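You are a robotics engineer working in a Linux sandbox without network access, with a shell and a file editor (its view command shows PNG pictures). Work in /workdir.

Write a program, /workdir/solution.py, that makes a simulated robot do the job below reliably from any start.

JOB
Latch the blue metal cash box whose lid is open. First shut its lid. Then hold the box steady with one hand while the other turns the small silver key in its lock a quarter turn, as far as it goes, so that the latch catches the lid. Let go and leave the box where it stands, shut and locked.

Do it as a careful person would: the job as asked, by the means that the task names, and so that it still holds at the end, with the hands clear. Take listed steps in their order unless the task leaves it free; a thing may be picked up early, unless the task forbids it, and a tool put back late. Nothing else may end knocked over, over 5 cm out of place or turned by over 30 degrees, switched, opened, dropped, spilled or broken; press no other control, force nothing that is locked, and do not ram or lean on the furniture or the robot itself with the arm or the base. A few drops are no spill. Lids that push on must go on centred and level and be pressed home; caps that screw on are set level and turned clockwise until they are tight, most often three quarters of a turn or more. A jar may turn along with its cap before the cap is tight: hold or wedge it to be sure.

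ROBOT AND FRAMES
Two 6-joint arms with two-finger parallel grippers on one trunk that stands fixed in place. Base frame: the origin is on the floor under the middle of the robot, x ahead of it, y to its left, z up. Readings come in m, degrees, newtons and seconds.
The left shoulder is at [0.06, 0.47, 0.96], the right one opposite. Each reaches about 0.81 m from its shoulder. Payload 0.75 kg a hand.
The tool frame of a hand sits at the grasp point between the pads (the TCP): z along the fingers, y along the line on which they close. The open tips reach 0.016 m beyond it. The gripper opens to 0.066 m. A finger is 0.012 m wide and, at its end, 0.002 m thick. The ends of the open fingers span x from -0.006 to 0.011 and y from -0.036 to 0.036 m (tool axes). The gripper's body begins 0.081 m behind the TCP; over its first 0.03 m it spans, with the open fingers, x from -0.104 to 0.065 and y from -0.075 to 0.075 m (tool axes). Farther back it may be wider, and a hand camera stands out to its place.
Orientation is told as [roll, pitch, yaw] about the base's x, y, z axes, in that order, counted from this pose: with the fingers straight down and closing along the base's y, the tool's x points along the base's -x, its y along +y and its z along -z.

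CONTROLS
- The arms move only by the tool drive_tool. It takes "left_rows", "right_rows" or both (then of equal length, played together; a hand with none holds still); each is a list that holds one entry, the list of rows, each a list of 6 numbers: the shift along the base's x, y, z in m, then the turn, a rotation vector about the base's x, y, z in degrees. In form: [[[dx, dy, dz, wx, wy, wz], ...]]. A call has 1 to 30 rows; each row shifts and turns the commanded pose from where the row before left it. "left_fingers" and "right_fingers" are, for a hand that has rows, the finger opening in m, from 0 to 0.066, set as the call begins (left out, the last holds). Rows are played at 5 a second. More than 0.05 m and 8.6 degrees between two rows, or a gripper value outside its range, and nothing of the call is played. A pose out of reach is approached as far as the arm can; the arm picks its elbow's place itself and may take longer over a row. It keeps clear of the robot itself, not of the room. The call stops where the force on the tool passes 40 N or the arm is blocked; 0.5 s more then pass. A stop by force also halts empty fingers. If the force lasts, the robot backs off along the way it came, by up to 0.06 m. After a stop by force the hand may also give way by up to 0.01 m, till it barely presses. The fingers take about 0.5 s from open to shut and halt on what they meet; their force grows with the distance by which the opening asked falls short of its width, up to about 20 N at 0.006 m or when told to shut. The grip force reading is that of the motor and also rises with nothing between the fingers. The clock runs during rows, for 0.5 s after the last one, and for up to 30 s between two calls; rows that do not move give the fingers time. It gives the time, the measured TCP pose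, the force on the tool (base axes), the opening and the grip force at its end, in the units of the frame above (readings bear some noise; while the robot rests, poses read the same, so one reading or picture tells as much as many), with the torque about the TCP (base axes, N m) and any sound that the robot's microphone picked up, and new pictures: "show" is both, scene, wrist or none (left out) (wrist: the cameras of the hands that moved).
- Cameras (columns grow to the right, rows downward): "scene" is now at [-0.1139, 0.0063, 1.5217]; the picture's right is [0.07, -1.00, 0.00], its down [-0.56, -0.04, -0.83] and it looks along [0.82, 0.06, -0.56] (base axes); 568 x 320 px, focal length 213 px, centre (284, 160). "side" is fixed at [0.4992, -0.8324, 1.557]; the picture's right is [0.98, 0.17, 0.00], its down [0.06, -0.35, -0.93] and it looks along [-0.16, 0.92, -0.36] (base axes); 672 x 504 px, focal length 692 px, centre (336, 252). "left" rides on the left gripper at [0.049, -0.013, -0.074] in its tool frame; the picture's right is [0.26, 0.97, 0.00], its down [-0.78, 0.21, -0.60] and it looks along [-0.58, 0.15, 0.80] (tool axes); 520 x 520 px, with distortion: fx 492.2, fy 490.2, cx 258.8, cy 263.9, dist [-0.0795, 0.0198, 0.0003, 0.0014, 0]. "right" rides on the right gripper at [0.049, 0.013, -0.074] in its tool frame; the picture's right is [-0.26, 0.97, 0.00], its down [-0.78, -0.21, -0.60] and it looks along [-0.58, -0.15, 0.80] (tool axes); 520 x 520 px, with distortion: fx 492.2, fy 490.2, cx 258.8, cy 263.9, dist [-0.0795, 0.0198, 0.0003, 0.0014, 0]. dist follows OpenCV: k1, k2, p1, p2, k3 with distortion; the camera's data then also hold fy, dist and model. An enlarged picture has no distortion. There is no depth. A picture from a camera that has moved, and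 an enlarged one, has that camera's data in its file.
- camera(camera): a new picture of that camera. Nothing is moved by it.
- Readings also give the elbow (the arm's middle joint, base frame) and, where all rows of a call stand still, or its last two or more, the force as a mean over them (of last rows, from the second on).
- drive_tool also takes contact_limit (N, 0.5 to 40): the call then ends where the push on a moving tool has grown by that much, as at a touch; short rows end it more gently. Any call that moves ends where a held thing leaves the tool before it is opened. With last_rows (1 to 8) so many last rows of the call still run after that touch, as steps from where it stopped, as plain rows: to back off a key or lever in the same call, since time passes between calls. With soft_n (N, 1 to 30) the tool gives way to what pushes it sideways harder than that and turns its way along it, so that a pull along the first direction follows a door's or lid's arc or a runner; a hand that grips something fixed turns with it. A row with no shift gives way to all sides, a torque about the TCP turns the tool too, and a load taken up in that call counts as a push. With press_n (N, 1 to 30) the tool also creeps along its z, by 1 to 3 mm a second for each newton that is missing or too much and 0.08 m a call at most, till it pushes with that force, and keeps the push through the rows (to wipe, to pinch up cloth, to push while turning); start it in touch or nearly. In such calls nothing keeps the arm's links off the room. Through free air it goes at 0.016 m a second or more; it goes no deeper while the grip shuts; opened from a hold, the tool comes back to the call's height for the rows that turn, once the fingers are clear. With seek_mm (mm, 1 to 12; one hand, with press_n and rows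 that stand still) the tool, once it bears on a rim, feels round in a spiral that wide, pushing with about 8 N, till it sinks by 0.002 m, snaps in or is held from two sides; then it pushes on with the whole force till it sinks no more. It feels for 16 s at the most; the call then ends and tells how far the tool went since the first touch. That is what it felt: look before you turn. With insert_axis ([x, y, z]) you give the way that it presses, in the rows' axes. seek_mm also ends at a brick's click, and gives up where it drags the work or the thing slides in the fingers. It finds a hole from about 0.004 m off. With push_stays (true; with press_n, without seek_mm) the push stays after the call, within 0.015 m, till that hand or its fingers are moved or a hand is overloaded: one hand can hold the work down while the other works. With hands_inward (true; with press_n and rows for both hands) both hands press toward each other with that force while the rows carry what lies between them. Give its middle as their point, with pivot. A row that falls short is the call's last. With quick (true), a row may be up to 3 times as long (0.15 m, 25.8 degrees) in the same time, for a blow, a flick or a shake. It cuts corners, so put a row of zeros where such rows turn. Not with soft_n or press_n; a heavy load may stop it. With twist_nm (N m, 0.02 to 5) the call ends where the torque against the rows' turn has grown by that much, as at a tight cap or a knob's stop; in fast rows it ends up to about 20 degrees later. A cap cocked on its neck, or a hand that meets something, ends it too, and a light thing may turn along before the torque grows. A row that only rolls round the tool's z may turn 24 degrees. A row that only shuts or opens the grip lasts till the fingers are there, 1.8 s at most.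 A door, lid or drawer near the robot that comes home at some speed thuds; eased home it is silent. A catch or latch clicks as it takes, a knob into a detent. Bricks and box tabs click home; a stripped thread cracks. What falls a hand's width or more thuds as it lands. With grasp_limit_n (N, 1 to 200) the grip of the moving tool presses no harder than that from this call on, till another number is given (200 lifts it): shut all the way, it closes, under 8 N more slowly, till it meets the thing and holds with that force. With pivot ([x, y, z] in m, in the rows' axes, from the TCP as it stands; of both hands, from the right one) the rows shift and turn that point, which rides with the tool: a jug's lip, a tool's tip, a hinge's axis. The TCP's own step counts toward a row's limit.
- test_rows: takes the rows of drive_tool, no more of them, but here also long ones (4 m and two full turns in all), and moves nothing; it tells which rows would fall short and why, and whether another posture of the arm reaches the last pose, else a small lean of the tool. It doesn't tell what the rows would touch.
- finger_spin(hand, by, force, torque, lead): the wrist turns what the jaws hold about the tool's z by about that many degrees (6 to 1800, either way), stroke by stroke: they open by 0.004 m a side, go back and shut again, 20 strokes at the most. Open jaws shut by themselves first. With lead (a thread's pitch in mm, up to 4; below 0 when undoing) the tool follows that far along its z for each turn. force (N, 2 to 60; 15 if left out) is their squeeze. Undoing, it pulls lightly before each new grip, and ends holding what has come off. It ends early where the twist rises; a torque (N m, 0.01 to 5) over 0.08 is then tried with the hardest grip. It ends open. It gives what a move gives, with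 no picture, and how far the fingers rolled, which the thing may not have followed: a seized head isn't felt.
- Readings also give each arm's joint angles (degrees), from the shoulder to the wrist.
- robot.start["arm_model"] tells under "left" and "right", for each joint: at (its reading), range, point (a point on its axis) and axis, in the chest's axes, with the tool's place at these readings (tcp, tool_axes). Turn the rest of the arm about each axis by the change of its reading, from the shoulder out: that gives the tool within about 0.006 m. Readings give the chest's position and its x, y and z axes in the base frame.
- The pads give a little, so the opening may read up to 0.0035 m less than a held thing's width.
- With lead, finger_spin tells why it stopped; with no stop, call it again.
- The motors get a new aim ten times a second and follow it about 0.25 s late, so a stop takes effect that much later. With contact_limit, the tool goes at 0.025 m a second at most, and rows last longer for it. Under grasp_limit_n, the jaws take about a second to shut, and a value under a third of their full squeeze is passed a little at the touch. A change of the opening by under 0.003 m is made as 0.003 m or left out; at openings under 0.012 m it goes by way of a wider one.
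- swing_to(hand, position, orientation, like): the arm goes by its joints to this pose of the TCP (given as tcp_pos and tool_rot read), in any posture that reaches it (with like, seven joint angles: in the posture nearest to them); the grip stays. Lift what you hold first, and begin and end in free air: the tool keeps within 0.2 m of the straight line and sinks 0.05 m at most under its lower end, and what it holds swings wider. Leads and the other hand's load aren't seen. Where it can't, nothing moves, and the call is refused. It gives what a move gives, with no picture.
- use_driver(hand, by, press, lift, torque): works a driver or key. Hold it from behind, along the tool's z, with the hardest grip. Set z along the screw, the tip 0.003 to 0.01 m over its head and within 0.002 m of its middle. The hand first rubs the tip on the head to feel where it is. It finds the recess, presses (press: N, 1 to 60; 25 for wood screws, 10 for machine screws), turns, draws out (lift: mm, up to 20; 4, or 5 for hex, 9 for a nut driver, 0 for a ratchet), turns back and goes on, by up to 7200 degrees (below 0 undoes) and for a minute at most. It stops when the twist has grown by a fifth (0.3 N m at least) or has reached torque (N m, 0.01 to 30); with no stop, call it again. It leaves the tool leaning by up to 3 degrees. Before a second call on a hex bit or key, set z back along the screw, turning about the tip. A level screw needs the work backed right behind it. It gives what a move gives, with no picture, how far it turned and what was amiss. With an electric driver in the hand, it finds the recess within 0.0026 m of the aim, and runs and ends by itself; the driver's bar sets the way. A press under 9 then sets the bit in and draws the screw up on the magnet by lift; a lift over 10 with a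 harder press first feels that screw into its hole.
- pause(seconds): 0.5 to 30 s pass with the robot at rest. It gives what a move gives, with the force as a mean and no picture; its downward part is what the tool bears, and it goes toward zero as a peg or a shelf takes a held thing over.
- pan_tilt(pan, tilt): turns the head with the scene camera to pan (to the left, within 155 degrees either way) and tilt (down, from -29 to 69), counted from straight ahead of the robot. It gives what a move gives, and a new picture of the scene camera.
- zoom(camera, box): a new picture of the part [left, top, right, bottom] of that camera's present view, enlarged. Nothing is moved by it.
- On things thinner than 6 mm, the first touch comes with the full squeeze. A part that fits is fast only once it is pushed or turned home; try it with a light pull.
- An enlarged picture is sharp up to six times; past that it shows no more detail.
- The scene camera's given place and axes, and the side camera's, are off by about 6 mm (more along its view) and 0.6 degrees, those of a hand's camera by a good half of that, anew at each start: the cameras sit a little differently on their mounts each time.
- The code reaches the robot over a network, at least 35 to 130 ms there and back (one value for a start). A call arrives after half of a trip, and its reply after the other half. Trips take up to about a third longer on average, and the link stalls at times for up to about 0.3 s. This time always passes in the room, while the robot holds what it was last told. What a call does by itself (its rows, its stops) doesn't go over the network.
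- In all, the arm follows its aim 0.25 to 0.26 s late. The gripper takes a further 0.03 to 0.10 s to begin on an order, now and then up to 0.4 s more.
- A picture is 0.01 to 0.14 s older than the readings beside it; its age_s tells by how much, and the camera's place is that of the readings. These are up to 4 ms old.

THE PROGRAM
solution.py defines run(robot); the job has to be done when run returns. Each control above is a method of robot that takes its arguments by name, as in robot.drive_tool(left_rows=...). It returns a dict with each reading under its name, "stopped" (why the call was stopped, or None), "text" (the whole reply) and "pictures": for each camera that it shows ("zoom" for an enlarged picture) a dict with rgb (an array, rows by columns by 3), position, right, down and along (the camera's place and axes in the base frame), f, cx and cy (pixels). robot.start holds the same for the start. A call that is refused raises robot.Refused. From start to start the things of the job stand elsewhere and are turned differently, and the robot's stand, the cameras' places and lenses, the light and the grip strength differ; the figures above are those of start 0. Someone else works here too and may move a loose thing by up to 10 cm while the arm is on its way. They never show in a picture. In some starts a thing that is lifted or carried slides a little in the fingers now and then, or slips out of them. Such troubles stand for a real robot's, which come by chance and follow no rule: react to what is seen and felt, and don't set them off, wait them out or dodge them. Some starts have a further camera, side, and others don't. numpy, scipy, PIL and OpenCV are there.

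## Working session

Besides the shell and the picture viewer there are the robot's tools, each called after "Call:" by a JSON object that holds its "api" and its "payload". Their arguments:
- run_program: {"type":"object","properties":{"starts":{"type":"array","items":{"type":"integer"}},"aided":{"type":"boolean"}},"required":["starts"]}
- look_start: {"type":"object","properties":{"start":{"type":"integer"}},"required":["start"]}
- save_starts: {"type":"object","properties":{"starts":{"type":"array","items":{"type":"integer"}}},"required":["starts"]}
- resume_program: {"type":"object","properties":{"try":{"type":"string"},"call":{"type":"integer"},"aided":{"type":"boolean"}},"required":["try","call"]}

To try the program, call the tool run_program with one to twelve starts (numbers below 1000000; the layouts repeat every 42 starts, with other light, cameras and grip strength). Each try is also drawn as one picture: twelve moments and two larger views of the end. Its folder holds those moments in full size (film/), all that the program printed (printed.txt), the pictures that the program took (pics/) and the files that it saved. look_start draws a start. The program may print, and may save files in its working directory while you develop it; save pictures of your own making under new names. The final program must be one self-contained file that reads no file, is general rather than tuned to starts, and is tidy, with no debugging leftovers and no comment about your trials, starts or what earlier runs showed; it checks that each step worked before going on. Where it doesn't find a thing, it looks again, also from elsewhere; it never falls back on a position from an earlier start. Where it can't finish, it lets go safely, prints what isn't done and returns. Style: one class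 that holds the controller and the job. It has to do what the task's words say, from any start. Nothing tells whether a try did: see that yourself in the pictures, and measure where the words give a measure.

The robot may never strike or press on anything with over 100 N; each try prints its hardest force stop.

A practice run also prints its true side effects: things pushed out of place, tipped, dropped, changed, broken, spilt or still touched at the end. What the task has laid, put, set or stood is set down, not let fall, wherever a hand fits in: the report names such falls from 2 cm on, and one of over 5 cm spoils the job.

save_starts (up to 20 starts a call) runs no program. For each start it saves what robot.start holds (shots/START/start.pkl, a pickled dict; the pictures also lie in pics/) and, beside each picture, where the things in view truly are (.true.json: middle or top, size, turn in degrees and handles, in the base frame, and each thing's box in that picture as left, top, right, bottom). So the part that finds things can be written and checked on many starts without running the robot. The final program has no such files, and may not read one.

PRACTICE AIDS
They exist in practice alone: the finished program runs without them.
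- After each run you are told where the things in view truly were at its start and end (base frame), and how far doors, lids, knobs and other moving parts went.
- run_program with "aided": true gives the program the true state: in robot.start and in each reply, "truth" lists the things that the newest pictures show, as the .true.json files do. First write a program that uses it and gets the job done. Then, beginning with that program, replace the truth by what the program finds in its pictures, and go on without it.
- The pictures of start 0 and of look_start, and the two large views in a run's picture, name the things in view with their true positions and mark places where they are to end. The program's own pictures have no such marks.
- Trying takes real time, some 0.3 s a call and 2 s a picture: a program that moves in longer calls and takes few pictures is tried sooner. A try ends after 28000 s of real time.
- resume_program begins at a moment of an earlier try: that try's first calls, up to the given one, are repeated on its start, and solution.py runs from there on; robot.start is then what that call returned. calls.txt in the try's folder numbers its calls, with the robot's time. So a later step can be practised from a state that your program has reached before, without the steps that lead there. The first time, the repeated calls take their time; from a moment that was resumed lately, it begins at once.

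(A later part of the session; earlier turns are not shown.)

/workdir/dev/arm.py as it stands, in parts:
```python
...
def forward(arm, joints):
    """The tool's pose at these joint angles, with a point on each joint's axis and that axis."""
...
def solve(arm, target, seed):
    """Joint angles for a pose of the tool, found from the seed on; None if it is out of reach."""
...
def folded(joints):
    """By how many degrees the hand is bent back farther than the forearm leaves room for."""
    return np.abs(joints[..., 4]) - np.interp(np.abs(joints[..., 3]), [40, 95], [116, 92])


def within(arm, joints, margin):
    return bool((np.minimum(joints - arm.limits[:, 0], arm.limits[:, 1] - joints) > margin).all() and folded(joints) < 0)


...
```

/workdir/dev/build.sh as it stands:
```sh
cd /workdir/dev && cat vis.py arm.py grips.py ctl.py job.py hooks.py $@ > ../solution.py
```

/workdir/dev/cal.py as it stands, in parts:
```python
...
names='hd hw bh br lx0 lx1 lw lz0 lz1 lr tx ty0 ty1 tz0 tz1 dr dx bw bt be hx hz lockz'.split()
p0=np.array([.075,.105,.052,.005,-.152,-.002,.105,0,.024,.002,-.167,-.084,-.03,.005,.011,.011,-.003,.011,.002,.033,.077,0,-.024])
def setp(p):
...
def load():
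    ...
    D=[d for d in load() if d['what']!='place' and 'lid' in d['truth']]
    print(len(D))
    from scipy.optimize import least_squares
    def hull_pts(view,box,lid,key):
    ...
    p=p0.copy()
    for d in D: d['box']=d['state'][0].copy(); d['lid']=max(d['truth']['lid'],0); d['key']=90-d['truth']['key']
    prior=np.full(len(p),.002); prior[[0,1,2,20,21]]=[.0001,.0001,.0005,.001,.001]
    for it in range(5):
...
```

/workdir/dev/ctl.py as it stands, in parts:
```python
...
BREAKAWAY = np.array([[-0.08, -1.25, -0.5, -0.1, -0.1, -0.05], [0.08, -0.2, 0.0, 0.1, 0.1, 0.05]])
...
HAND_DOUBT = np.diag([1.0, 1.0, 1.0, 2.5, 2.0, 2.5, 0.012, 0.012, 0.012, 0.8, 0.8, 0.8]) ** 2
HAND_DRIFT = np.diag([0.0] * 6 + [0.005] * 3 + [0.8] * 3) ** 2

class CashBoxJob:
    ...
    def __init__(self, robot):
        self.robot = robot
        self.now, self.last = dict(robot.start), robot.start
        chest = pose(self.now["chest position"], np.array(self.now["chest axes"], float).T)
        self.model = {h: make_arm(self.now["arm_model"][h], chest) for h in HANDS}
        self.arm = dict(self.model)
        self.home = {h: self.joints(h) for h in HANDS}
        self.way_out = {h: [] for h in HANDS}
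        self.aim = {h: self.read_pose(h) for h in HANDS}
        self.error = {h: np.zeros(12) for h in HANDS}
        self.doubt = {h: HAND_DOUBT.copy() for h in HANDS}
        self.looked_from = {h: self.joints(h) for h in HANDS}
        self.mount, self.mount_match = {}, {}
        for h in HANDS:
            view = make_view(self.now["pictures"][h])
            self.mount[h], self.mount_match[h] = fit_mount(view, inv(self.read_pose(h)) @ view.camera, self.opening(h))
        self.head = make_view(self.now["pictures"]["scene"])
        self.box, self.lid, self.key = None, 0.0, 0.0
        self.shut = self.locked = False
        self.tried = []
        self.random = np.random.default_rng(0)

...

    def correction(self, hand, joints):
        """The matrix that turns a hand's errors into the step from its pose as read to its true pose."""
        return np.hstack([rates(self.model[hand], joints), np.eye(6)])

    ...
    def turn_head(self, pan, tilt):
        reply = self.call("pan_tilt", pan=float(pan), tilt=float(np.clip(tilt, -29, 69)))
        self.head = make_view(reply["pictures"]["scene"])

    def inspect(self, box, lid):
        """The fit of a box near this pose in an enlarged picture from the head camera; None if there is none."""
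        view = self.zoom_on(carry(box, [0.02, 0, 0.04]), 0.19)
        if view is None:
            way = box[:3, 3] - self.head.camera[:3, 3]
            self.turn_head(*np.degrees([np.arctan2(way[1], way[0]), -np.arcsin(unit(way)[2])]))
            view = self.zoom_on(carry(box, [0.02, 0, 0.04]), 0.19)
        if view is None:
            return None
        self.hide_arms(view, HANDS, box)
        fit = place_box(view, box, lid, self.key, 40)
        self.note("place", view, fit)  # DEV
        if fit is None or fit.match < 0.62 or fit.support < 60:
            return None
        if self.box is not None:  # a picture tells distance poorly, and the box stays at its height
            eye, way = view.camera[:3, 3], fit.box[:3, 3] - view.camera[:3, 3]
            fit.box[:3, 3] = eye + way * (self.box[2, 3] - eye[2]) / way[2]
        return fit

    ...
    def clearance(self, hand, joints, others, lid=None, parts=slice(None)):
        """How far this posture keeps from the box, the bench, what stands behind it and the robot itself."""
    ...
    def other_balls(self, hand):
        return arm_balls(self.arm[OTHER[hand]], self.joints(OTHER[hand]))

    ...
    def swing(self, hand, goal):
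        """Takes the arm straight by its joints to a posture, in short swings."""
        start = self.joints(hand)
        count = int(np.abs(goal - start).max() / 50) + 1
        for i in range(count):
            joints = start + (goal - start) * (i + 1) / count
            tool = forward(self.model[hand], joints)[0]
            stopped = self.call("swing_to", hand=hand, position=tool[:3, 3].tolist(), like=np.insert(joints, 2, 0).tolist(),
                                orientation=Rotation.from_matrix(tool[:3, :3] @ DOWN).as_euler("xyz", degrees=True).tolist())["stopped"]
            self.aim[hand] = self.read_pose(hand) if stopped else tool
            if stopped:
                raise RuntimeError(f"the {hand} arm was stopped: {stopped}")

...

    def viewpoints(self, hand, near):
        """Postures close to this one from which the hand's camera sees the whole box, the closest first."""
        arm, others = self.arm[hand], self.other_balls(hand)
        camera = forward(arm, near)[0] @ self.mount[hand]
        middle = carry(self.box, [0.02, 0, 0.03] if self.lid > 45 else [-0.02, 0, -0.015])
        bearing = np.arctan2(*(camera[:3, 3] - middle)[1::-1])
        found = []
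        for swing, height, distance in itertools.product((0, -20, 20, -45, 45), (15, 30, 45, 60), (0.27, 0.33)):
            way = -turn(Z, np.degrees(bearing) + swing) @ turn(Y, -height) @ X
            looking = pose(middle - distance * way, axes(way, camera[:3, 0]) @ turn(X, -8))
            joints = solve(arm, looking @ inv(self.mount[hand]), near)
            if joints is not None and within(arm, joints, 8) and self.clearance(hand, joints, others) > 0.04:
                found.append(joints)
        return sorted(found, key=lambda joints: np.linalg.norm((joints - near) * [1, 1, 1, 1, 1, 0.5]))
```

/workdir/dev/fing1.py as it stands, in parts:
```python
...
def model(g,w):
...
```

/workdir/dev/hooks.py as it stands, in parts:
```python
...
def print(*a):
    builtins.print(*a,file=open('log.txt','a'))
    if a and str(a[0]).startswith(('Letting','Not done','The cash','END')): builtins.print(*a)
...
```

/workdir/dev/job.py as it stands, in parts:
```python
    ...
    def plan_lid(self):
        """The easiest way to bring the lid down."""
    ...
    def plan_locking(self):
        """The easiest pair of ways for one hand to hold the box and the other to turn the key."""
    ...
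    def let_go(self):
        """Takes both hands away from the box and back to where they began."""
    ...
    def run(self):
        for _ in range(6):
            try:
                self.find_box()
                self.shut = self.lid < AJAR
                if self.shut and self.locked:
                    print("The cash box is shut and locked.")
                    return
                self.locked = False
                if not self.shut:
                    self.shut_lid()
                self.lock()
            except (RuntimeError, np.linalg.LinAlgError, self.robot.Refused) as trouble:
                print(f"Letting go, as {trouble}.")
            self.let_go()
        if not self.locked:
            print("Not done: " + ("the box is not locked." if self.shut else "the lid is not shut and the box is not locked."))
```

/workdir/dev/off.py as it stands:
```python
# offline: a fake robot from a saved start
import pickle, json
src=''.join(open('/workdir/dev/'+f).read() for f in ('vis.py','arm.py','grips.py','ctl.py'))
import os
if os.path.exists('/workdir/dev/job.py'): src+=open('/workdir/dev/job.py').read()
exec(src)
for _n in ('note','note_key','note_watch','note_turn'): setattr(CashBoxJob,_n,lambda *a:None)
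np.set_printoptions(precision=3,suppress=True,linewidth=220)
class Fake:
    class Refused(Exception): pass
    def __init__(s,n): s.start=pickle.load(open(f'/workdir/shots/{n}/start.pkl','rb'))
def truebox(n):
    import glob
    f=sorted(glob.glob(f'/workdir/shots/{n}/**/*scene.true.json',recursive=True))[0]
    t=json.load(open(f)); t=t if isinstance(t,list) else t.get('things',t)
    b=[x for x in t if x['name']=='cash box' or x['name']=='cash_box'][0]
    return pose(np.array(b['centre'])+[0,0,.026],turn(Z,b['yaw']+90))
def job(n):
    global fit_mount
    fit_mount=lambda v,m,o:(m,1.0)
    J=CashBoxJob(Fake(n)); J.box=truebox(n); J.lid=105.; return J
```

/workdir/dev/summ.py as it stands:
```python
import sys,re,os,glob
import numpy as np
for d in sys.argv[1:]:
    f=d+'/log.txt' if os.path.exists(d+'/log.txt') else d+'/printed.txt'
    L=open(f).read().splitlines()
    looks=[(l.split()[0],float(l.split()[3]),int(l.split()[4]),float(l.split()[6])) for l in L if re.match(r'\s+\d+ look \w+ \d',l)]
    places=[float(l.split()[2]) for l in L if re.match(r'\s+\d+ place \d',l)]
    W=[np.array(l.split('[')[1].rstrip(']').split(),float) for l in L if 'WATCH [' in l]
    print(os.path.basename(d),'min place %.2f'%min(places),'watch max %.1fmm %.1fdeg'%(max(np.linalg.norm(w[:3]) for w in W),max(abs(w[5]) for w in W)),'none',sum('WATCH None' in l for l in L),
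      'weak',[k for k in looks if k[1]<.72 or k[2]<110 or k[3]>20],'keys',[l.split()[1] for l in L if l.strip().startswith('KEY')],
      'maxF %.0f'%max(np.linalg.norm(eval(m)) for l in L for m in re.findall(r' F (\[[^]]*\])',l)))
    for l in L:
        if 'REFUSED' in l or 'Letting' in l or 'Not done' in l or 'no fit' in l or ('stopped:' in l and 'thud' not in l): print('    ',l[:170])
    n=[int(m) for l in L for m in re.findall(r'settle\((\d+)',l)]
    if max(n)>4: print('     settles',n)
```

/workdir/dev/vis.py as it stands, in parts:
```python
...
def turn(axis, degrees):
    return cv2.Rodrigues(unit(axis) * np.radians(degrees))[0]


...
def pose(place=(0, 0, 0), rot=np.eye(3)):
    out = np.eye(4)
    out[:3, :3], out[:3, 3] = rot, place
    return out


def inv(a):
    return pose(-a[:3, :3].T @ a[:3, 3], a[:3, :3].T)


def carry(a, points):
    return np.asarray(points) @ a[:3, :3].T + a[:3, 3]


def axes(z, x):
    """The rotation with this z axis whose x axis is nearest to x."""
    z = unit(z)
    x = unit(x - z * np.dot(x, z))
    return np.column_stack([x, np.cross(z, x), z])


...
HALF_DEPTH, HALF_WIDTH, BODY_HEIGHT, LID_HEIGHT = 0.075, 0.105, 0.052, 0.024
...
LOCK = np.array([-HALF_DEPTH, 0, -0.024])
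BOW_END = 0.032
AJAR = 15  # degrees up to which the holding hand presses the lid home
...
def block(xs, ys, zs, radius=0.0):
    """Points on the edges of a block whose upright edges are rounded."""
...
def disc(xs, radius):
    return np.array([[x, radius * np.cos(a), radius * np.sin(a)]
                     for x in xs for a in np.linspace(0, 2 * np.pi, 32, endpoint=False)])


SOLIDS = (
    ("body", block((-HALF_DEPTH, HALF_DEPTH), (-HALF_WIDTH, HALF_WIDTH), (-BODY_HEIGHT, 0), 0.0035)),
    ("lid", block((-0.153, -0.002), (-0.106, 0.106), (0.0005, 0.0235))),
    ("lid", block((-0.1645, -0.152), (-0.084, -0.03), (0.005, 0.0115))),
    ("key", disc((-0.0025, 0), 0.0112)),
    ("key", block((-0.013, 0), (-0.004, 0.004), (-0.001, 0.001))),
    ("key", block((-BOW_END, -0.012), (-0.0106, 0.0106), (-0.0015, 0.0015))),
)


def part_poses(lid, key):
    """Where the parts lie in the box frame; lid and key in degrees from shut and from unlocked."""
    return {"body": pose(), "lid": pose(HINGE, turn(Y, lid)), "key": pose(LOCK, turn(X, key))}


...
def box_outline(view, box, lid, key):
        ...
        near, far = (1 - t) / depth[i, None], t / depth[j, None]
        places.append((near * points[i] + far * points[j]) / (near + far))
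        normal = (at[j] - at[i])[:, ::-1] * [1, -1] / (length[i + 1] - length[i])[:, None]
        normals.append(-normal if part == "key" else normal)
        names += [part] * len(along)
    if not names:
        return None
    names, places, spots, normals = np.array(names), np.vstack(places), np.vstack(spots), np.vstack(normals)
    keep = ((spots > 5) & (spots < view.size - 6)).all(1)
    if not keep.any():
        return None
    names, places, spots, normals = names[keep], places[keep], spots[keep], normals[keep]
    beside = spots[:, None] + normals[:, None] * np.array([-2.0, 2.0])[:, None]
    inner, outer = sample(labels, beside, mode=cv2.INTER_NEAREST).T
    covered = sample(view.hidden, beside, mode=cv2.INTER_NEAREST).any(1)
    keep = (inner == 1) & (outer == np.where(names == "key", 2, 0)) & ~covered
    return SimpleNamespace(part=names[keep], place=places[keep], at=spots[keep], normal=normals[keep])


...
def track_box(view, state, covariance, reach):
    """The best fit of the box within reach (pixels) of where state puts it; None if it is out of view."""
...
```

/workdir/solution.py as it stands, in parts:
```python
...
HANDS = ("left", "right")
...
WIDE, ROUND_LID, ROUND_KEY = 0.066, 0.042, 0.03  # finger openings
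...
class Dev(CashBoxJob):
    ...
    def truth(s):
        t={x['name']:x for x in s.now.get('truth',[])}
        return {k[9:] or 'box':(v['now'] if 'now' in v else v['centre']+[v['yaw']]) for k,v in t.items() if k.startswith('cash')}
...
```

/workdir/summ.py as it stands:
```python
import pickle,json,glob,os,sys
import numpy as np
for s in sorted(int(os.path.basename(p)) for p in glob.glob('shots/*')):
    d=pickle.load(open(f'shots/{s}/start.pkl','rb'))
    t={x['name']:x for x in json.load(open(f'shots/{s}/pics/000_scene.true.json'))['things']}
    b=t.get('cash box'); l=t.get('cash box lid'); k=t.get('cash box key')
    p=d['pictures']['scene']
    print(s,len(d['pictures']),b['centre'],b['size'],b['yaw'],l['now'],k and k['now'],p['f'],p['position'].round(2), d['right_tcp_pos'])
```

View /tmp/m.png

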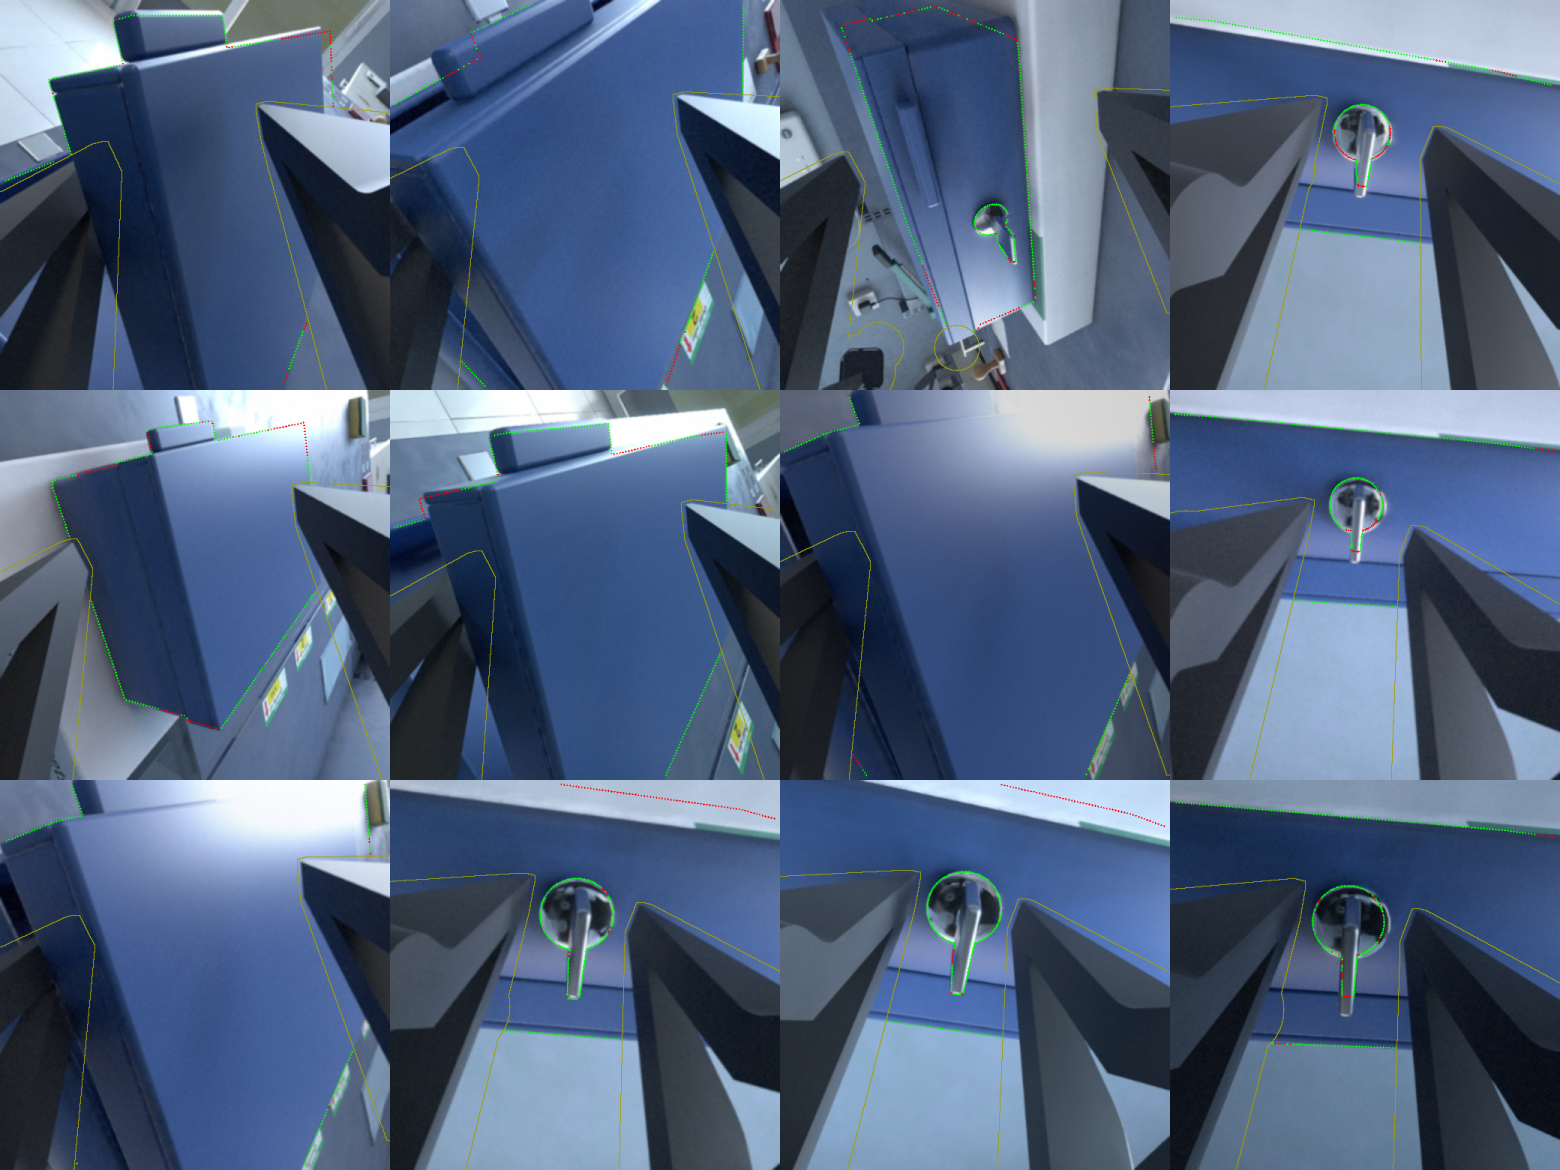

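```bash
cd /workdir/dev && python3 - <<'EOF'
s=open('vis.py').read()
s=s.replace('''    keep = ((spots > 5) & (spots < view.size - 6)).all(1)
    if not keep.any():''','''    keep = ((spots > 5) & (spots < view.size - 6)).all(1)
    if inv(box)[2, 3] < 0.004 - BODY_HEIGHT:  # seen from so low, what the box stands on hides its foot
        keep &= places[:, 2] > 0.012 - BODY_HEIGHT
    if not keep.any():''')
open('vis.py','w').write(s)
s=open('cal.py').read()
s=s.replace("d['box']=d['state'][0].copy();","d['box']=REF[d['file']][0].copy() if inv(d['state'][0])[2,3]>-.048 else refit(d);")
s=s.replace("    print(len(D))\n","""    REF=pickle.load(open('/tmp/ref.pkl','rb')); D=[d for d in D if d['file'] in REF and REF[d['file']][3]>.82]
    def refit(d):
        box=d['state'][0]; c0=LOCK
        def state(x):
            R=cv2.Rodrigues(np.radians(x[3:6]))[0]
            return box@pose(c0+x[:3]-R@c0,R),0,90-d['truth']['key']
        f=track_box(d['view'],state,np.diag([.008]*3+[4]*3)**2,20); print(round(f.match,2),f.x[3:].round(1),end=' '); return state(f.x)[0]
    print(len(D))
""")
s=s.replace("p0=np.array([.075,.105,.052,.005,-.152,-.002,.105,0,.024,.002,-.167,-.084,-.03,.005,.011,.011,-.003,.011,.002,.033,.077,0,-.024])","p0=np.array([.075,.105,.052,.0035,-.153,-.002,.106,.0005,.0235,.001,-.1645,-.084,-.03,.005,.0115,.0112,-.0025,.0106,.0015,.032,.077,0,-.024])")
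s=s.replace("prior[[0,1,2,20,21]]=[.0001,.0001,.0005,.001,.001]","prior[[0,1,2,9,20,21]]=[.0001,.0001,.0005,.0003,.001,.0001]")
open('cal.py','w').write(s)
EOF
time python3 cal.py
```

```text
236
0.92 [ 0.3  2.9 -1.3] 0.92 [ 0.6  3.2 -1.9] 0.94 [0.1 3.4 0. ] 0.97 [-0.3  3.4  0.9] 0.88 [ 0.5  3.  -1.1] 0.95 [ 0.6  4.5 -1.2] 0.95 [ 0.2  5.1 -0.9] 0.93 [ 0.4  4.3 -1.4] 0.95 [0.1 4.5 0. ] 0.93 [-0.2  4.2  0.1] 0.95 [ 0.4  4.1 -0.3] 0.94 [-0.  2. -0.] 0.97 [ 0.6  4.7 -0.4] 0.95 [ 0.2  5.2 -0.2] 0.99 [ 0.4  4.9 -0.5] 0.93 [-0.2  1.6  0.4] 0.96 [ 0.6  2.5 -0.9] 0.95 [ 0.4  3.9 -0.2] 0.95 [-0.1  3.9 -0. ] 0.94 [ 0.4  3.3 -0.5] 0.97 [ 0.2  4.3 -0. ] 0.96 [ 0.9  4.1 -0.5] 0.95 [-0.1  2.8  0.4] 0.94 [ 0.7  3.2 -0.7] 0.97 [-0.1  1.5  0.5] 0.94 [0.2 1.3 0.1] 0.89 [-0.1  0.6  0.2] 0.95 [-0.1  1.8  0.1] 0.93 [-0.2  6.9  0.1] 0.93 [ 0.4  6.3 -0.7] 0.97 [ 0.2  0.7 -0.2] 0.91 [ 0.3  0.7 -0.5] 0.95 [-0.2  3.7  0.1] 0 median res 0.34 match 0.901
1 median res 0.359 match 0.918
2 median res 0.36 match 0.934
3 median res 0.365 match 0.935
4 median res 0.531 match 0.897
hd 75.0 75.16 +- 0.07
hw 105.0 104.95 +- 0.08
bh 52.0 51.56 +- 0.16
br 3.5 4.23 +- 0.23
lx0 -153.0 -153.1 +- 0.21
lx1 -2.0 -2.62 +- 0.17
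lw 106.0 105.94 +- 0.14
lz0 0.5 0.98 +- 0.14
lz1 23.5 22.59 +- 0.13
lr 1.0 0.29 +- 0.22
tx -164.5 -163.92 +- 0.22
ty0 -84.0 -84.88 +- 0.34
ty1 -30.0 -31.71 +- 0.54
tz0 5.0 4.86 +- 0.24
tz1 11.5 11.38 +- 0.21
dr 11.2 11.12 +- 0.04
dx -2.5 -1.79 +- 0.17
bw 10.6 10.33 +- 0.07
bt 1.5 1.41 +- 0.02
be 32.0 31.14 +- 0.15
hx 77.0 77.29 +- 0.15
hz 0.0 0.14 +- 0.09
lockz -24.0 -24.18 +- 0.14
real	0m49.453s
user	0m48.524s
sys	0m1.020s
```

```bash
cd /workdir/dev && python3 - <<'EOF'
import json,glob
f=sorted(glob.glob('/workdir/shots/0/**/*scene.true.json',recursive=True))[0]
t=json.load(open(f)); t=t if isinstance(t,list) else t.get('things',t)
for x in t:
    if x['name'].startswith('cash'): print(x)
s=open('vis.py').read()
a=s.index('SOLIDS = ('); b=s.index('def part_poses')
s=s[:a]+'''SOLIDS = (
    ("body", block((-HALF_DEPTH, HALF_DEPTH), (-HALF_WIDTH, HALF_WIDTH), (-BODY_HEIGHT, 0), 0.004)),
    ("lid", block((-0.153, -0.0025), (-0.106, 0.106), (0.0007, 0.023))),
    ("lid", block((-0.164, -0.152), (-0.085, -0.031), (0.005, 0.0115))),
    ("key", disc((-0.002, 0), 0.0111)),
    ("key", block((-0.013, 0), (-0.004, 0.004), (-0.001, 0.001))),
    ("key", block((-BOW_END, -0.012), (-0.0105, 0.0105), (-0.0015, 0.0015))),
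)


'''+s[b:]
s=s.replace('BOW_END = 0.032','BOW_END = 0.0315')
open('vis.py','w').write(s)
s=open('ctl.py').read()
s=s.replace("(15, 30, 45, 60), (0.27, 0.33)","(32, 45, 60), (0.27, 0.33)")
s=s.replace("fit.match < 0.62","fit.match < 0.7")
s=s.replace("HAND_DRIFT = np.diag([0.0] * 6 + [0.005] * 3 + [0.8] * 3) ** 2","HAND_DRIFT = np.diag([0.0] * 6 + [0.005] * 3 + [1.2] * 3) ** 2")
open('ctl.py','w').write(s)
EOF
cat > t21.py <<'EOF'
exec(open('off.py').read())
for n in (0,2,3,5,6,10,12,15,27,31,32):
    J=job(n); p=J.plan_lid(); out=f'{n:2d} '
    def V(p):
        v=J.viewpoints(p.hand,p.chain[0]); return f'{len(v)} {(v[0]-p.chain[0]).round() if v else None} '
    out+=V(p); J.lid=0; a,b=J.plan_locking(); print(out,V(a),V(b))
EOF
python3 t21.py
```

```text
{'name': 'cash box lid', 'centre': [0.574, 0.106, 1.092], 'handles': [[0.586, 0.05, 1.173]], 'moves': 'turns', 'axis': [0.0, 1.0, 0.0], 'pivot': [0.537, 0.107, 1.02], 'now': 105.0, 'shut_open': [0.0, 105.0], 'box': [242, 130, 299, 172]}
{'name': 'cash box', 'centre': [0.46, 0.107, 0.994], 'size': [0.21, 0.15, 0.052], 'yaw': -90.0, 'tilt': 0, 'foot_top_z': [0.968, 1.02], 'box': [233, 170, 297, 212]}
{'name': 'cash box key', 'centre': [0.376, 0.111, 0.994], 'handles': [[0.363, 0.107, 0.996]], 'moves': 'turns', 'axis': [-1.0, 0.0, 0.0], 'pivot': [0.385, 0.107, 0.996], 'now': 90.0, 'shut_open': [0.0, 90.0], 'box': [260, 205, 267, 212]}
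 0 14 [ -5. -19.  19.  -5.   2.  -1.]  18 [ -3.  -2. -11. -14.  18.  15.]  18 [  5. -14.  -9.  15.  13. -17.] 
 2 8 [ -3.  -8. -14. -44. -11.  39.]  15 [-2. -9.  6. -2. -1. -0.]  11 [ 13.  -3. -18. -24.  40.  38.] 
 3 14 [ -0. -19.   8.  -6.  -0.   8.]  20 [ -2.  -2. -12. -14.  13.  14.]  17 [ -3. -15.  -4.   8.  21. -12.] 
 5 17 [  0. -11.  10.   1.  15.   8.]  2 [ -3.   4. -31.  -6.  62.   9.]  0 None 
 6 9 [ -3.  -9. -15. -39. -12.  34.]  11 [ -2. -10.   9.  -5.  15.   1.]  19 [ -3. -16.  -8.  29.  45. -24.] 
10 15 [ -6. -19.  15.  -5.   3.   2.]  6 [-4. -3. -4. -6. 34.  2.]  17 [ -3. -14.  -3.   8.  21. -11.] 
12 14 [-0.  3. -9.  2.  8. 10.]  12 [-6. -8.  8.  2. 20. -8.]  12 [ -9. -21.  -2.  28.  -5. -41.] 
15 15 [ -0. -11.  10.   1.  15.   7.]  1 [ 11.   4. -30. -28.  60.  28.]  0 None 
27 12 [ -1. -19.  12.  -6.  -0.   4.]  4 [ -3.  -5. -14. -22.  50.  18.]  18 [  6. -15. -11.  16.  12. -19.] 
31 11 [ 15. -12.   1.  -9. -35.   2.]  21 [ -1.  -4.  -8. -17.  11.  14.]  5 [ 10.  -0. -21.  -9.  39.  21.] 
32 14 [  2. -12.  17.   4.   7.  -1.]  12 [ -7.  -9.   9.   8.  22. -13.]  9 [ -9. -17.  -2.  32.  -3. -42.] 
```

```bash
cd /workdir/dev && python3 - <<'EOF'
s=open('ctl.py').read()
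a=s.index('    def viewpoints')
s=s[:a]+'''    def viewpoints(self, hand, near):
        """Postures close to this one from which the hand's camera sees the whole box, the best first.
        A low view is a poor one: from there the lid mirrors the room."""
        arm, others = self.arm[hand], self.other_balls(hand)
        camera = forward(arm, near)[0] @ self.mount[hand]
        middle = carry(self.box, [0.02, 0, 0.03] if self.lid > 45 else [-0.02, 0, -0.015])
        bearing = np.degrees(np.arctan2(*(camera[:3, 3] - middle)[1::-1]))
        found = []
        for swing, height, distance, roll in itertools.product(
                (0, -20, 20, -45, 45), (15, 30, 45, 60), (0.26, 0.32), (0, -40, 40)):
            way = -turn(Z, bearing + swing) @ turn(Y, -height) @ X
            looking = pose(middle - distance * way, axes(way, camera[:3, 0]) @ turn(Z, roll) @ turn(X, -8))
            joints = solve(arm, looking @ inv(self.mount[hand]), near)
            if joints is not None and within(arm, joints, 8) and self.clearance(hand, joints, others) > 0.04:
                found.append((np.linalg.norm((joints - near) * [1, 1, 1, 1, 1, 0.5]) + 50 * (height < 30), joints))
        return [joints for _, joints in sorted(found, key=lambda pair: pair[0])]
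'''
open('ctl.py','w').write(s)
EOF
time python3 t21.py; cat > t22.py <<'EOF'
exec(open('off.py').read())
J=job(5); J.lid=0; a,b=J.plan_locking(); print(b.chain[0], J.arm[b.hand].limits)
hand=b.hand; near=b.chain[0]; arm=J.arm[hand]; self=J; others=J.other_balls(hand)
camera = forward(arm, near)[0] @ self.mount[hand]
middle = carry(self.box, [-0.02, 0, -0.015]); bearing = np.degrees(np.arctan2(*(camera[:3, 3] - middle)[1::-1]))
for swing,height in itertools.product((0,-20,20,45),(15,30,45)):
    way = -turn(Z, bearing + swing) @ turn(Y, -height) @ X
    looking = pose(middle - .26 * way, axes(way, camera[:3, 0]) @ turn(X, -8))
    j = solve(arm, looking @ inv(self.mount[hand]), near)
    print(swing,height,j if j is None else (j.round(),folded(j).round(),round(self.clearance(hand,j,others),3)))
EOF
python3 t22.py
```

```text
 0 44 [  7.  -6.  -5. -16.  11. -26.]  41 [ -2.  -2. -10. -14.  17.  14.]  62 [-0. -1. -5. -3.  3. 38.] 
 2 25 [  2. -15.  -0. -35. -12. -13.]  39 [-1. -8.  6. -2. -2. -1.]  48 [ 2. -3. -3. -8.  3. 52.] 
 3 40 [  7.  -6.   3.  -3.  10. -33.]  44 [ -2.  -1. -10. -14.  12.  13.]  59 [-0. -2. -5. -4.  3. 37.] 
 5 43 [  1. -10.  11.   1.  13.   7.]  21 [  4. -14.  10.  -6.  27.  51.]  6 [  0.   1. -12.  24. -11. -21.] 
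 6 29 [  2. -17.  -2. -32. -13. -15.]  52 [ -3. -10.  12.  -4.  11.   0.]  63 [ 2. -3. -3. -4.  5. 46.] 
10 43 [ -3.   4. -13.  -9.  15.  15.]  40 [-4. -4. -1. -5. 30. -0.]  55 [-0. -1. -5. -4.  3. 37.] 
12 37 [-0.  2. -5.  4.  7.  7.]  49 [ -6.  -9.  11.   4.  16. -10.]  46 [ -2.  -0. -14.  12.  12. -58.] 
15 42 [  1. -11.  11.   2.  13.   7.]  21 [  4. -15.  11.  -6.  26.  51.]  6 [  0.   1. -11.  24. -11. -21.] 
27 39 [  6.  -7.   5.  -2.  10. -35.]  28 [  3. -18.  14. -18.  23.  60.]  63 [-0. -2. -5. -3.  3. 37.] 
31 34 [  6.  -4.  -5. -31. -10. -15.]  41 [ -1.  -3.  -7. -17.   9.  13.]  33 [  2.  -2.  -3. -11.   2.  54.] 
32 40 [  2. -11.  19.  10.   8.  -7.]  53 [ -7.  -9.  12.  10.  18. -15.]  45 [ -5. -19.  15.   7. -11. -54.] 
[  69.557    7.849  117.815   84.566  -68.805 -144.803] [[-175.  175.]
 [-104.   70.]
 [   2.  178.]
 [-175.  175.]
 [-105.  126.]
 [-175.  175.]]
0 15 (array([  70.,    8.,  106.,  108.,  -80., -165.]), np.float64(-12.0), np.float64(0.074))
0 30 (array([  64.,    8.,   90.,  124.,  -83., -191.]), np.float64(-9.0), np.float64(0.076))
0 45 (array([  58.,   17.,   64.,  138.,  -95., -213.]), np.float64(3.0), np.float64(0.084))
-20 15 (array([  71.,   30.,   73.,  114., -103., -171.]), np.float64(11.0), np.float64(0.075))
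-20 30 (array([  66.,   31.,   57.,  124., -107., -190.]), np.float64(15.0), np.float64(0.077))
-20 45 None
20 15 (array([  59.,  -10.,  128.,   96.,  -52., -168.]), np.float64(-40.0), np.float64(0.053))
20 30 (array([  55.,   -8.,  109.,  125.,  -57., -204.]), np.float64(-35.0), np.float64(0.06))
20 45 (array([  51.,    3.,   83.,  143.,  -75., -228.]), np.float64(-17.0), np.float64(0.073))
45 15 (array([ 27., -18., 136.,  -3.,  -7., -96.]), np.float64(-109.0), np.float64(0.03))
45 30 (array([  31.,  -16.,  117.,  164.,  -25., -266.]), np.float64(-67.0), np.float64(0.033))
45 45 (array([  35.,   -5.,   92.,  163.,  -55., -267.]), np.float64(-37.0), np.float64(0.052))
real	0m22.228s
user	0m22.379s
sys	0m0.076s
```

```bash
cd /workdir/dev && python3 - <<'EOF'
s=open('ctl.py').read()
s=s.replace('''        self.arm = dict(self.model)
        self.home''','''        self.home''')
s=s.replace('''        self.error = {h: np.zeros(12) for h in HANDS}
        self.doubt = {h: HAND_DOUBT.copy() for h in HANDS}
        self.looked_from = {h: self.joints(h) for h in HANDS}
''','''        self.forget_errors()
''')
s=s.replace('''    def correction(self, hand, joints):''','''    def forget_errors(self):
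        """Takes the readings at face value until the hands' cameras show how they err."""
        self.arm = dict(self.model)
        self.error = {h: np.zeros(12) for h in HANDS}
        self.doubt = {h: HAND_DOUBT for h in HANDS}
        self.looked_from = {h: self.joints(h) for h in HANDS}

    def correction(self, hand, joints):''')
s=s.replace('''            tool = forward(self.model[hand], joints)[0]
''','''            tool = forward(self.model[hand], joints + BREAKAWAY.mean(0))[0]
''')
open('ctl.py','w').write(s)
s=open('job.py').read()
s=s.replace('''            self.let_go()
        if not self.locked''','''            self.let_go()
            self.forget_errors()
        if not self.locked''')
open('job.py','w').write(s)
EOF
cat > faults.py <<'EOF'

class Faulty(Dev):
    done=set()
    def once(s,k):
        if k in s.done or k not in s.faults: return False
        s.done=s.done|{k}; print('FAULT',k); return True
    def plan_lid(s):
        if s.once('moved'): s.box=s.box@pose([.04,-.05,0],turn(Z,8))
        return super().plan_lid()
    def lead(s,h,t,**k):
        super().lead(h,t,**k)
        if k.get('fingers')==ROUND_LID and s.once('arc75'): raise RuntimeError('fault at 75')
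        if k.get('fingers')==0.06 and s.once('arc25'): raise RuntimeError('fault at 25')
        if k.get('fingers')==0.0 and s.once('pinch'): raise RuntimeError('fault at pinch')
    def note_turn(s,h,a):
        super().note_turn(h,a)
        if a>35 and s.once('turn40'): raise RuntimeError('fault at 40')
        if a>89 and s.once('turn90'): raise RuntimeError('fault at 90')
    def find_box(s):
        if s.once('head'): s.turn_head(100,10)
        super().find_box()
def run(robot):
    J=Faulty(robot); J.faults={'head','moved','arc75','pinch','turn40','turn90'}
    try: J.run()
    finally: print('END',J.n,J.now['clock'],J.truth())
EOF
sed -i 's/for _ in range(6):\n            try:/XX/' job.py; sh build.sh faults.py; sed -i 's/^        for _ in range(6):\r\?$/        for _ in range(6):/' ../solution.py; python3 - <<'EOF'
s=open('/workdir/solution.py').read()
s=s.replace("for _ in range(6):\n            try:","for _ in range(9):\n            try:")
open('/workdir/solution.py','w').write(s)
EOF
```

```text
(no output)
```

Call:
{"api": "run_program", "payload": {"starts": [16,11,17], "aided": true}}

```text
start 16: the program ran to its end; ended at 342 s after 259 calls; force stops 0; side effects: none; picture: runs/017_start16/film.png
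truly, at the start (base frame, m): cash box lid middle [0.574, 0.109, 1.092], turned to 105.0 degrees (shut 0.0, open 105.0); cash box middle [0.46, 0.11, 0.994], turned -90.0 degrees; cash box key middle [0.376, 0.114, 0.994], turned to 90.0 degrees (shut 0.0, open 90.0); sponge middle [0.4, 0.73, 0.936]; pen test card middle [0.64, 0.41, 0.92], turned -87.0 degrees; stock card middle [0.64, 0.58, 0.92], turned -90.0 degrees
truly, at the end (base frame, m): cash box lid middle [0.46, 0.102, 1.037], turned to -0.0 degrees (shut 0.0, open 105.0); cash box middle [0.463, 0.104, 0.994], turned -90.0 degrees; cash box key middle [0.379, 0.106, 1.0], turned to 0.0 degrees (shut 0.0, open 90.0); sponge middle [0.4, 0.73, 0.936]; pen test card middle [0.64, 0.41, 0.92], turned -87.0 degrees; stock card middle [0.64, 0.58, 0.92], turned -90.0 degrees
truly, parts that move: cash box lid turns from 0 (shut) to 105 (open) degrees: 105 at the start, -0 to 105 on the way, -0 at the end; cash box key turns from 0 (shut) to 90 (open) degrees: 90 at the start, -0 to 90 on the way, 0 at the end; hang flap turns from 0 (shut) to 150 (open) degrees: -1.8 at the start, -1.8 to -1.8 on the way, -1.8 at the end
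Letting go, as the box has been moved.
Letting go, as fault at 75.
Letting go, as fault at pinch.
Letting go, as fault at 40.
Letting go, as fault at 90.
The cash box is shut and locked.
END 259 340.7 {'lid': -0.0, 'box': [0.463, 0.104, 0.994, -90.0], 'key': 0.0}

start 11: the program ran to its end; ended at 332 s after 249 calls; force stops 0; side effects: none; picture: runs/017_start11/film.png
truly, at the start (base frame, m): cash box lid middle [0.656, -0.092, 1.092], turned to 105.0 degrees (shut 0.0, open 105.0); cash box middle [0.576, -0.011, 0.994], turned -135.0 degrees; cash box key middle [0.52, 0.052, 0.994], turned to 90.0 degrees (shut 0.0, open 90.0); pen button middle [0.505, -0.674, 1.088], slid to -0.0 (shut 0.0, open 0.007); pen button middle [0.485, -0.693, 1.088], slid to -0.0 (shut 0.0, open 0.007); pen button middle [0.476, -0.702, 1.088], slid to -0.0 (shut 0.0, open 0.007); pen button middle [0.459, -0.716, 1.088], slid to -0.0 (shut 0.0, open 0.007); pen button middle [0.433, -0.732, 1.088], slid to -0.0 (shut 0.0, open 0.007); pen button middle [0.417, -0.747, 1.088], slid to -0.0 (shut 0.0, open 0.007); pen button middle [0.399, -0.759, 1.088], slid to -0.0 (shut 0.0, open 0.007); pen button middle [0.496, -0.705, 1.088], slid to -0.0 (shut 0.0, open 0.007); pen button middle [0.469, -0.729, 1.088], slid to -0.0 (shut 0.0, open 0.007); pen button middle [0.489, -0.717, 1.088], slid to -0.0 (shut 0.0, open 0.007); gel pen middle [0.505, -0.671, 1.013], turned 91.0 degrees; pen button middle [0.517, -0.693, 1.088], slid to -0.0 (shut 0.0, open 0.007); gel pen middle [0.485, -0.688, 1.013], turned -49.0 degrees
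truly, at the end (base frame, m): cash box lid middle [0.576, -0.009, 1.037], turned to -0.0 degrees (shut 0.0, open 105.0); cash box middle [0.578, -0.01, 0.994], turned -136.0 degrees; cash box key middle [0.521, 0.052, 1.0], turned to 0.0 degrees (shut 0.0, open 90.0); pen button middle [0.505, -0.674, 1.088], slid to -0.0 (shut 0.0, open 0.007); pen button middle [0.485, -0.693, 1.088], slid to -0.0 (shut 0.0, open 0.007); pen button middle [0.476, -0.702, 1.088], slid to -0.0 (shut 0.0, open 0.007); pen button middle [0.459, -0.716, 1.088], slid to -0.0 (shut 0.0, open 0.007); pen button middle [0.433, -0.732, 1.088], slid to -0.0 (shut 0.0, open 0.007); pen button middle [0.417, -0.747, 1.088], slid to -0.0 (shut 0.0, open 0.007); pen button middle [0.399, -0.759, 1.088], slid to -0.0 (shut 0.0, open 0.007); pen button middle [0.496, -0.705, 1.088], slid to -0.0 (shut 0.0, open 0.007); pen button middle [0.469, -0.729, 1.088], slid to -0.0 (shut 0.0, open 0.007); gel pen middle [0.505, -0.671, 1.013], turned 91.0 degrees; pen button middle [0.489, -0.717, 1.088], slid to -0.0 (shut 0.0, open 0.007); gel pen middle [0.485, -0.688, 1.013], turned -49.0 degrees; pen button middle [0.517, -0.693, 1.088], slid to -0.0 (shut 0.0, open 0.007)
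truly, parts that move: cash box lid turns from 0 (shut) to 105 (open) degrees: 105 at the start, -0 to 105 on the way, -0 at the end; cash box key turns from 0 (shut) to 90 (open) degrees: 90 at the start, -0 to 90 on the way, 0 at the end; pen button slides from 0 (shut) to 7 (open) mm: -0 at the start, -0 to -0 on the way, -0 at the end; hang flap turns from 0 (shut) to 150 (open) degrees: -1.8 at the start, -1.8 to -1.8 on the way, -1.8 at the end
Letting go, as the box has been moved.
Letting go, as fault at 75.
Letting go, as fault at pinch.
Letting go, as fault at 40.
Letting go, as fault at 90.
The cash box is shut and locked.
END 248 330.2 {'lid': -0.0, 'box': [0.578, -0.01, 0.994, -136.0], 'key': 0.0}

start 17: the program ran to its end; ended at 340 s after 276 calls; force stops 0; side effects: none; picture: runs/017_start17/film.png
truly, at the start (base frame, m): cash box lid middle [0.574, -0.056, 1.092], turned to 105.0 degrees (shut 0.0, open 105.0); cash box middle [0.46, -0.055, 0.994], turned -90.0 degrees; cash box key middle [0.376, -0.051, 0.994], turned to 90.0 degrees (shut 0.0, open 90.0); sponge middle [0.4, 0.58, 0.936]; unsealed ruler middle [0.44, 0.715, 0.921], turned -93.0 degrees; rubber stamp middle [0.64, 0.56, 0.959], turned -90.0 degrees; unsealed ruler middle [0.44, 0.77, 0.921], turned -86.0 degrees; stock card middle [0.64, 0.43, 0.92], turned -90.0 degrees
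truly, at the end (base frame, m): cash box lid middle [0.459, -0.052, 1.037], turned to -0.0 degrees (shut 0.0, open 105.0); cash box middle [0.461, -0.051, 0.994], turned -90.0 degrees; cash box key middle [0.377, -0.048, 1.0], turned to 0.0 degrees (shut 0.0, open 90.0); sponge middle [0.4, 0.58, 0.936]; unsealed ruler middle [0.44, 0.715, 0.921], turned -93.0 degrees; rubber stamp middle [0.64, 0.56, 0.959], turned -90.0 degrees; unsealed ruler middle [0.44, 0.77, 0.921], turned -86.0 degrees; stock card middle [0.64, 0.43, 0.92], turned -90.0 degrees
truly, parts that move: cash box lid turns from 0 (shut) to 105 (open) degrees: 105 at the start, -0 to 105 on the way, -0 at the end; cash box key turns from 0 (shut) to 90 (open) degrees: 90 at the start, -0 to 90 on the way, 0 at the end; hang flap turns from 0 (shut) to 150 (open) degrees: -1.8 at the start, -1.8 to -1.8 on the way, -1.8 at the end
Letting go, as the box has been moved.
Letting go, as fault at 75.
Letting go, as fault at pinch.
Letting go, as fault at 40.
Letting go, as fault at 90.
Letting go, as the box has been moved.
The cash box is shut and locked.
END 276 338.2 {'lid': -0.0, 'box': [0.461, -0.051, 0.994, -90.0], 'key': 0.0}
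```

```bash
cd /workdir/dev && python3 summ.py ../runs/017_*| grep -v Letting; grep -B7 -A1 "has been moved" ../runs/017_start17/log.txt | tail -9 | cut -c1-200; grep -h "PLAN\|FAULT\|entry" ../runs/017_start16/log.txt | cut -c1-130; grep -A8 "FAULT arc75" ../runs/017_start16/log.txt | cut -c1-200
```

```text
017_start11 min place 0.88 watch max 64.0mm 8.0deg none 0 weak [('220', 1.0, 86, 0.0)] keys ['-4.0', '-6.0', '48.0', '89.0', '88.0', '89.0'] maxF 22
        REFUSED swing_to it found no way there; nothing moved {'hand': 'right', 'position': [0.5509149629090935, -0.2290685522579975, 1.1387616393936666], 'like': [12.40109097
     settles [2, 1, 2, 1, 6, 1, 1, 2, 2, 1, 2, 4, 3, 1, 2, 2, 1, 1, 2, 2, 3]
017_start16 min place 0.36 watch max 64.0mm 7.8deg none 1 weak [('225', 0.98, 98, 0.0)] keys ['None', '-3.0', '36.0', '89.0', '90.0', '90.0'] maxF 37
     settles [1, 1, 1, 4, 1, 1, 1, 1, 1, 1, 1, 4, 1, 1, 1, 1, 1, 2, 6, 2, 6]
017_start17 min place 0.35 watch max 63.9mm 7.9deg none 1 weak [('242', 1.0, 82, 0.0)] keys ['-3.0', '-3.0', '39.0', '89.0', '90.0', '90.0'] maxF 22
        3 place no fit
     settles [2, 2, 1, 5, 2, 1, 1, 1, 1, 1, 1, 1, 2, 1, 1, 1, 1, 3, 3, 1, 2, 7, 3]
   203 place 0.92 166 [ 0.459  -0.0638  1.008 ] yaw -0.3 lid -0.5 {'lid': -0.0, 'box': [0.462, -0.051, 0.994, -90.0], 'key': 0.0}
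PLAN left None 16 [ 87.  41.  64. -83.  85. 105.] [ 80.  47.  63. -86.  77.  89.]
   208 place 1.0 38 [ 0.4573 -0.0634  1.0087] yaw -0.2 lid -0.1 {'lid': -0.0, 'box': [0.462, -0.051, 0.994, -90.0], 'key': 0.0}
   210 place 0.37 21 [ 0.7556 -0.1259  0.8104] yaw 29.4 lid -1.1 {'lid': -0.0, 'box': [0.462, -0.051, 0.994, -90.0], 'key': 0.0}
   211 place 1.0 55 [ 0.7388 -0.1371  0.8   ] yaw 0.2 lid 0.1 {'lid': -0.0, 'box': [0.462, -0.051, 0.994, -90.0], 'key': 0.0}
   212 place 1.0 61 [ 0.8064 -0.1546  0.7497] yaw -0.2 lid 0.8 {'lid': -0.0, 'box': [0.462, -0.051, 0.994, -90.0], 'key': 0.0}
   WATCH [ 34.4 -38.2   0.    0.    0.    0.1]
Letting go, as the box has been moved.
   217 place 0.93 167 [ 0.4592 -0.0639  1.0079] yaw -0.3 lid -0.5 {'lid': -0.0, 'box': [0.462, -0.051, 0.994, -90.0], 'key': 0.0}
FAULT head
FAULT moved
PLAN left (1, -12, 0) 5 [ 4. 24. 79. 92. 66. 96.] [22. 12. 97. 66. 58.  2.]
PLAN left (1, -25, 12) 8 [  2.  16.  79.  72.  66. 104.] [ 16.   2. 110.  66.  58.  -1.]
entry left n 24 t 27.7 inbox [101.1 164.1 126.8] ('err', [-4.4, -1.2, -0.6, 1.1, -0.1, -1.9]) F [-14.8, -0.1, -3.5] M [0.12, 0.1, 
FAULT arc75
PLAN left (1, 0, 12) 3 [-2. 23. 72. 78. 89. 77.] [ 16.   2. 110.  66.  58.  -1.]
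entry left n 42 t 53.8 inbox [ 76.2 179.7 114.1] ('err', [4.0, -1.3, -13.7, 0.7, 1.4, -2.1]) F [19.1, 0.8, 2.5] M [0.16, 0.07, -0.
PLAN left None 10 [ 85.  11. 113.  94. -82.  35.] [ 74.  19. 112.  86. -74. -68.]
entry left n 71 t 92.5 inbox [-170.     0.1   24. ] ('err', [1.2, -1.9, -2.3, -0.3, -0.4, -0.2]) F [2.6, -7.6, 0.4] M [-0.08, 0.08
PLAN right (-1, (-0.012, 0.045), 75, 25, 0) 10 [ 46.  26.  65.  48.  37. -55.] [ 46.  28.  74.  61.  30. -70.]
entry right n 78 t 99.2 inbox [-16.5 -60.5  93.4] ('err', [-1.3, -3.5, -0.8, 0.7, 1.1, -0.0]) F [-13.0, -14.1, -3.9] M [-0.28, 0.1
FAULT pinch
PLAN left None 19 [ 84.  11. 114.  93. -80.  34.] [ 74.  20. 112.  85. -72. -68.]
entry left n 113 t 150.8 inbox [-170.3   -0.8   18.7] ('err', [0.9, -2.8, -7.6, 0.8, 0.5, -0.9]) F [2.1, -13.2, -3.5] M [-0.08, 0.
PLAN right (-1, (-0.012, 0.045), 75, 25, 180) 10 [ 45.  25.  68.  51.  36. 122.] [ 45.  27.  77.  64.  30. 106.]
entry right n 121 t 159.1 inbox [-15.8 -62.1  92.7] ('err', [0.2, -1.9, 5.8, 1.9, -0.1, 0.4]) F [3.4, 0.7, 6.7] M [-0.23, 0.15, 0.
FAULT turn40
PLAN left None 26 [ 84.  12. 113.  93. -81.  -5.] [ 74.  20. 112.  85. -73. -69.]
entry left n 163 t 219.9 inbox [-172.4    0.8   30.6] ('err', [-1.3, -0.8, 3.1, -1.3, 0.6, -1.2]) F [0.0, -1.4, 4.8] M [-0.07, 0.3
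PLAN right (-1, (-0.028, 0.06), 90, 25, 0) 13 [ 40.  28.  62.  59.  54. -71.] [ 40.  30.  71.  66.  49. -83.]
entry right n 170 t 226.8 inbox [-28.5 -74.7  99.1] ('err', [-0.5, -2.3, 4.9, 1.5, 0.2, 0.2]) F [2.2, 1.1, 6.1] M [-0.26, 0.09, 0.
FAULT turn90
PLAN right None 44 [ 86.  53.  41. -82.  86.  93.] [ 79.  58.  40. -83.  78. 117.]
entry right n 213 t 285.4 inbox [-170.    -0.3   30.6] ('err', [1.0, -0.3, 2.4, 1.4, 2.4, -0.0]) F [0.8, 2.0, 4.7] M [0.06, 0.15, 
PLAN left (1, (-0.012, 0.045), 45, 60, 0) 1 [38.  9. 73.  4. 68. -8.] [38.  9. 85.  4. 57. -9.]
entry left n 219 t 290.9 inbox [-19.4  50.   99.3] ('err', [-4.4, 2.0, -0.1, 1.2, 1.1, -0.6]) F [-11.5, 9.2, -7.4] M [0.25, 0.17, 
FAULT arc75
Letting go, as fault at 75.
   35 place 0.97 304 [0.4629 0.1096 1.0152] yaw -0.2 lid 82.5 {'lid': 82.6, 'box': [0.46, 0.11, 0.994, -90.0], 'key': 90.0}
PLAN left (1, 0, 12) 3 [-2. 23. 72. 78. 89. 77.] [ 16.   2. 110.  66.  58.  -1.]
   39 place 0.97 225 [0.4631 0.1094 1.015 ] yaw -0.2 lid 82.6 {'lid': 82.6, 'box': [0.46, 0.11, 0.994, -90.0], 'key': 90.0}
   WATCH [ 0.1 -0.2  0.   0.   0.  -0.1]
   40 look left 0.95 274 chi 1 change [ 5.5  1.7 -1.7  0.1 -1.2 -2.6] sd [2.2 1.  1.4] lid 83.2 key 0.0 {'lid': 82.6, 'box': [0.46, 0.11, 0.994, -90.0], 'key': 90.0}
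   42 place 0.98 220 [0.4642 0.1098 1.0137] yaw -0.2 lid 83.0 {'lid': 82.6, 'box': [0.46, 0.11, 0.994, -90.0], 'key': 90.0}
   WATCH [-0.3 -0.1  0.   0.   0.  -0. ]
```

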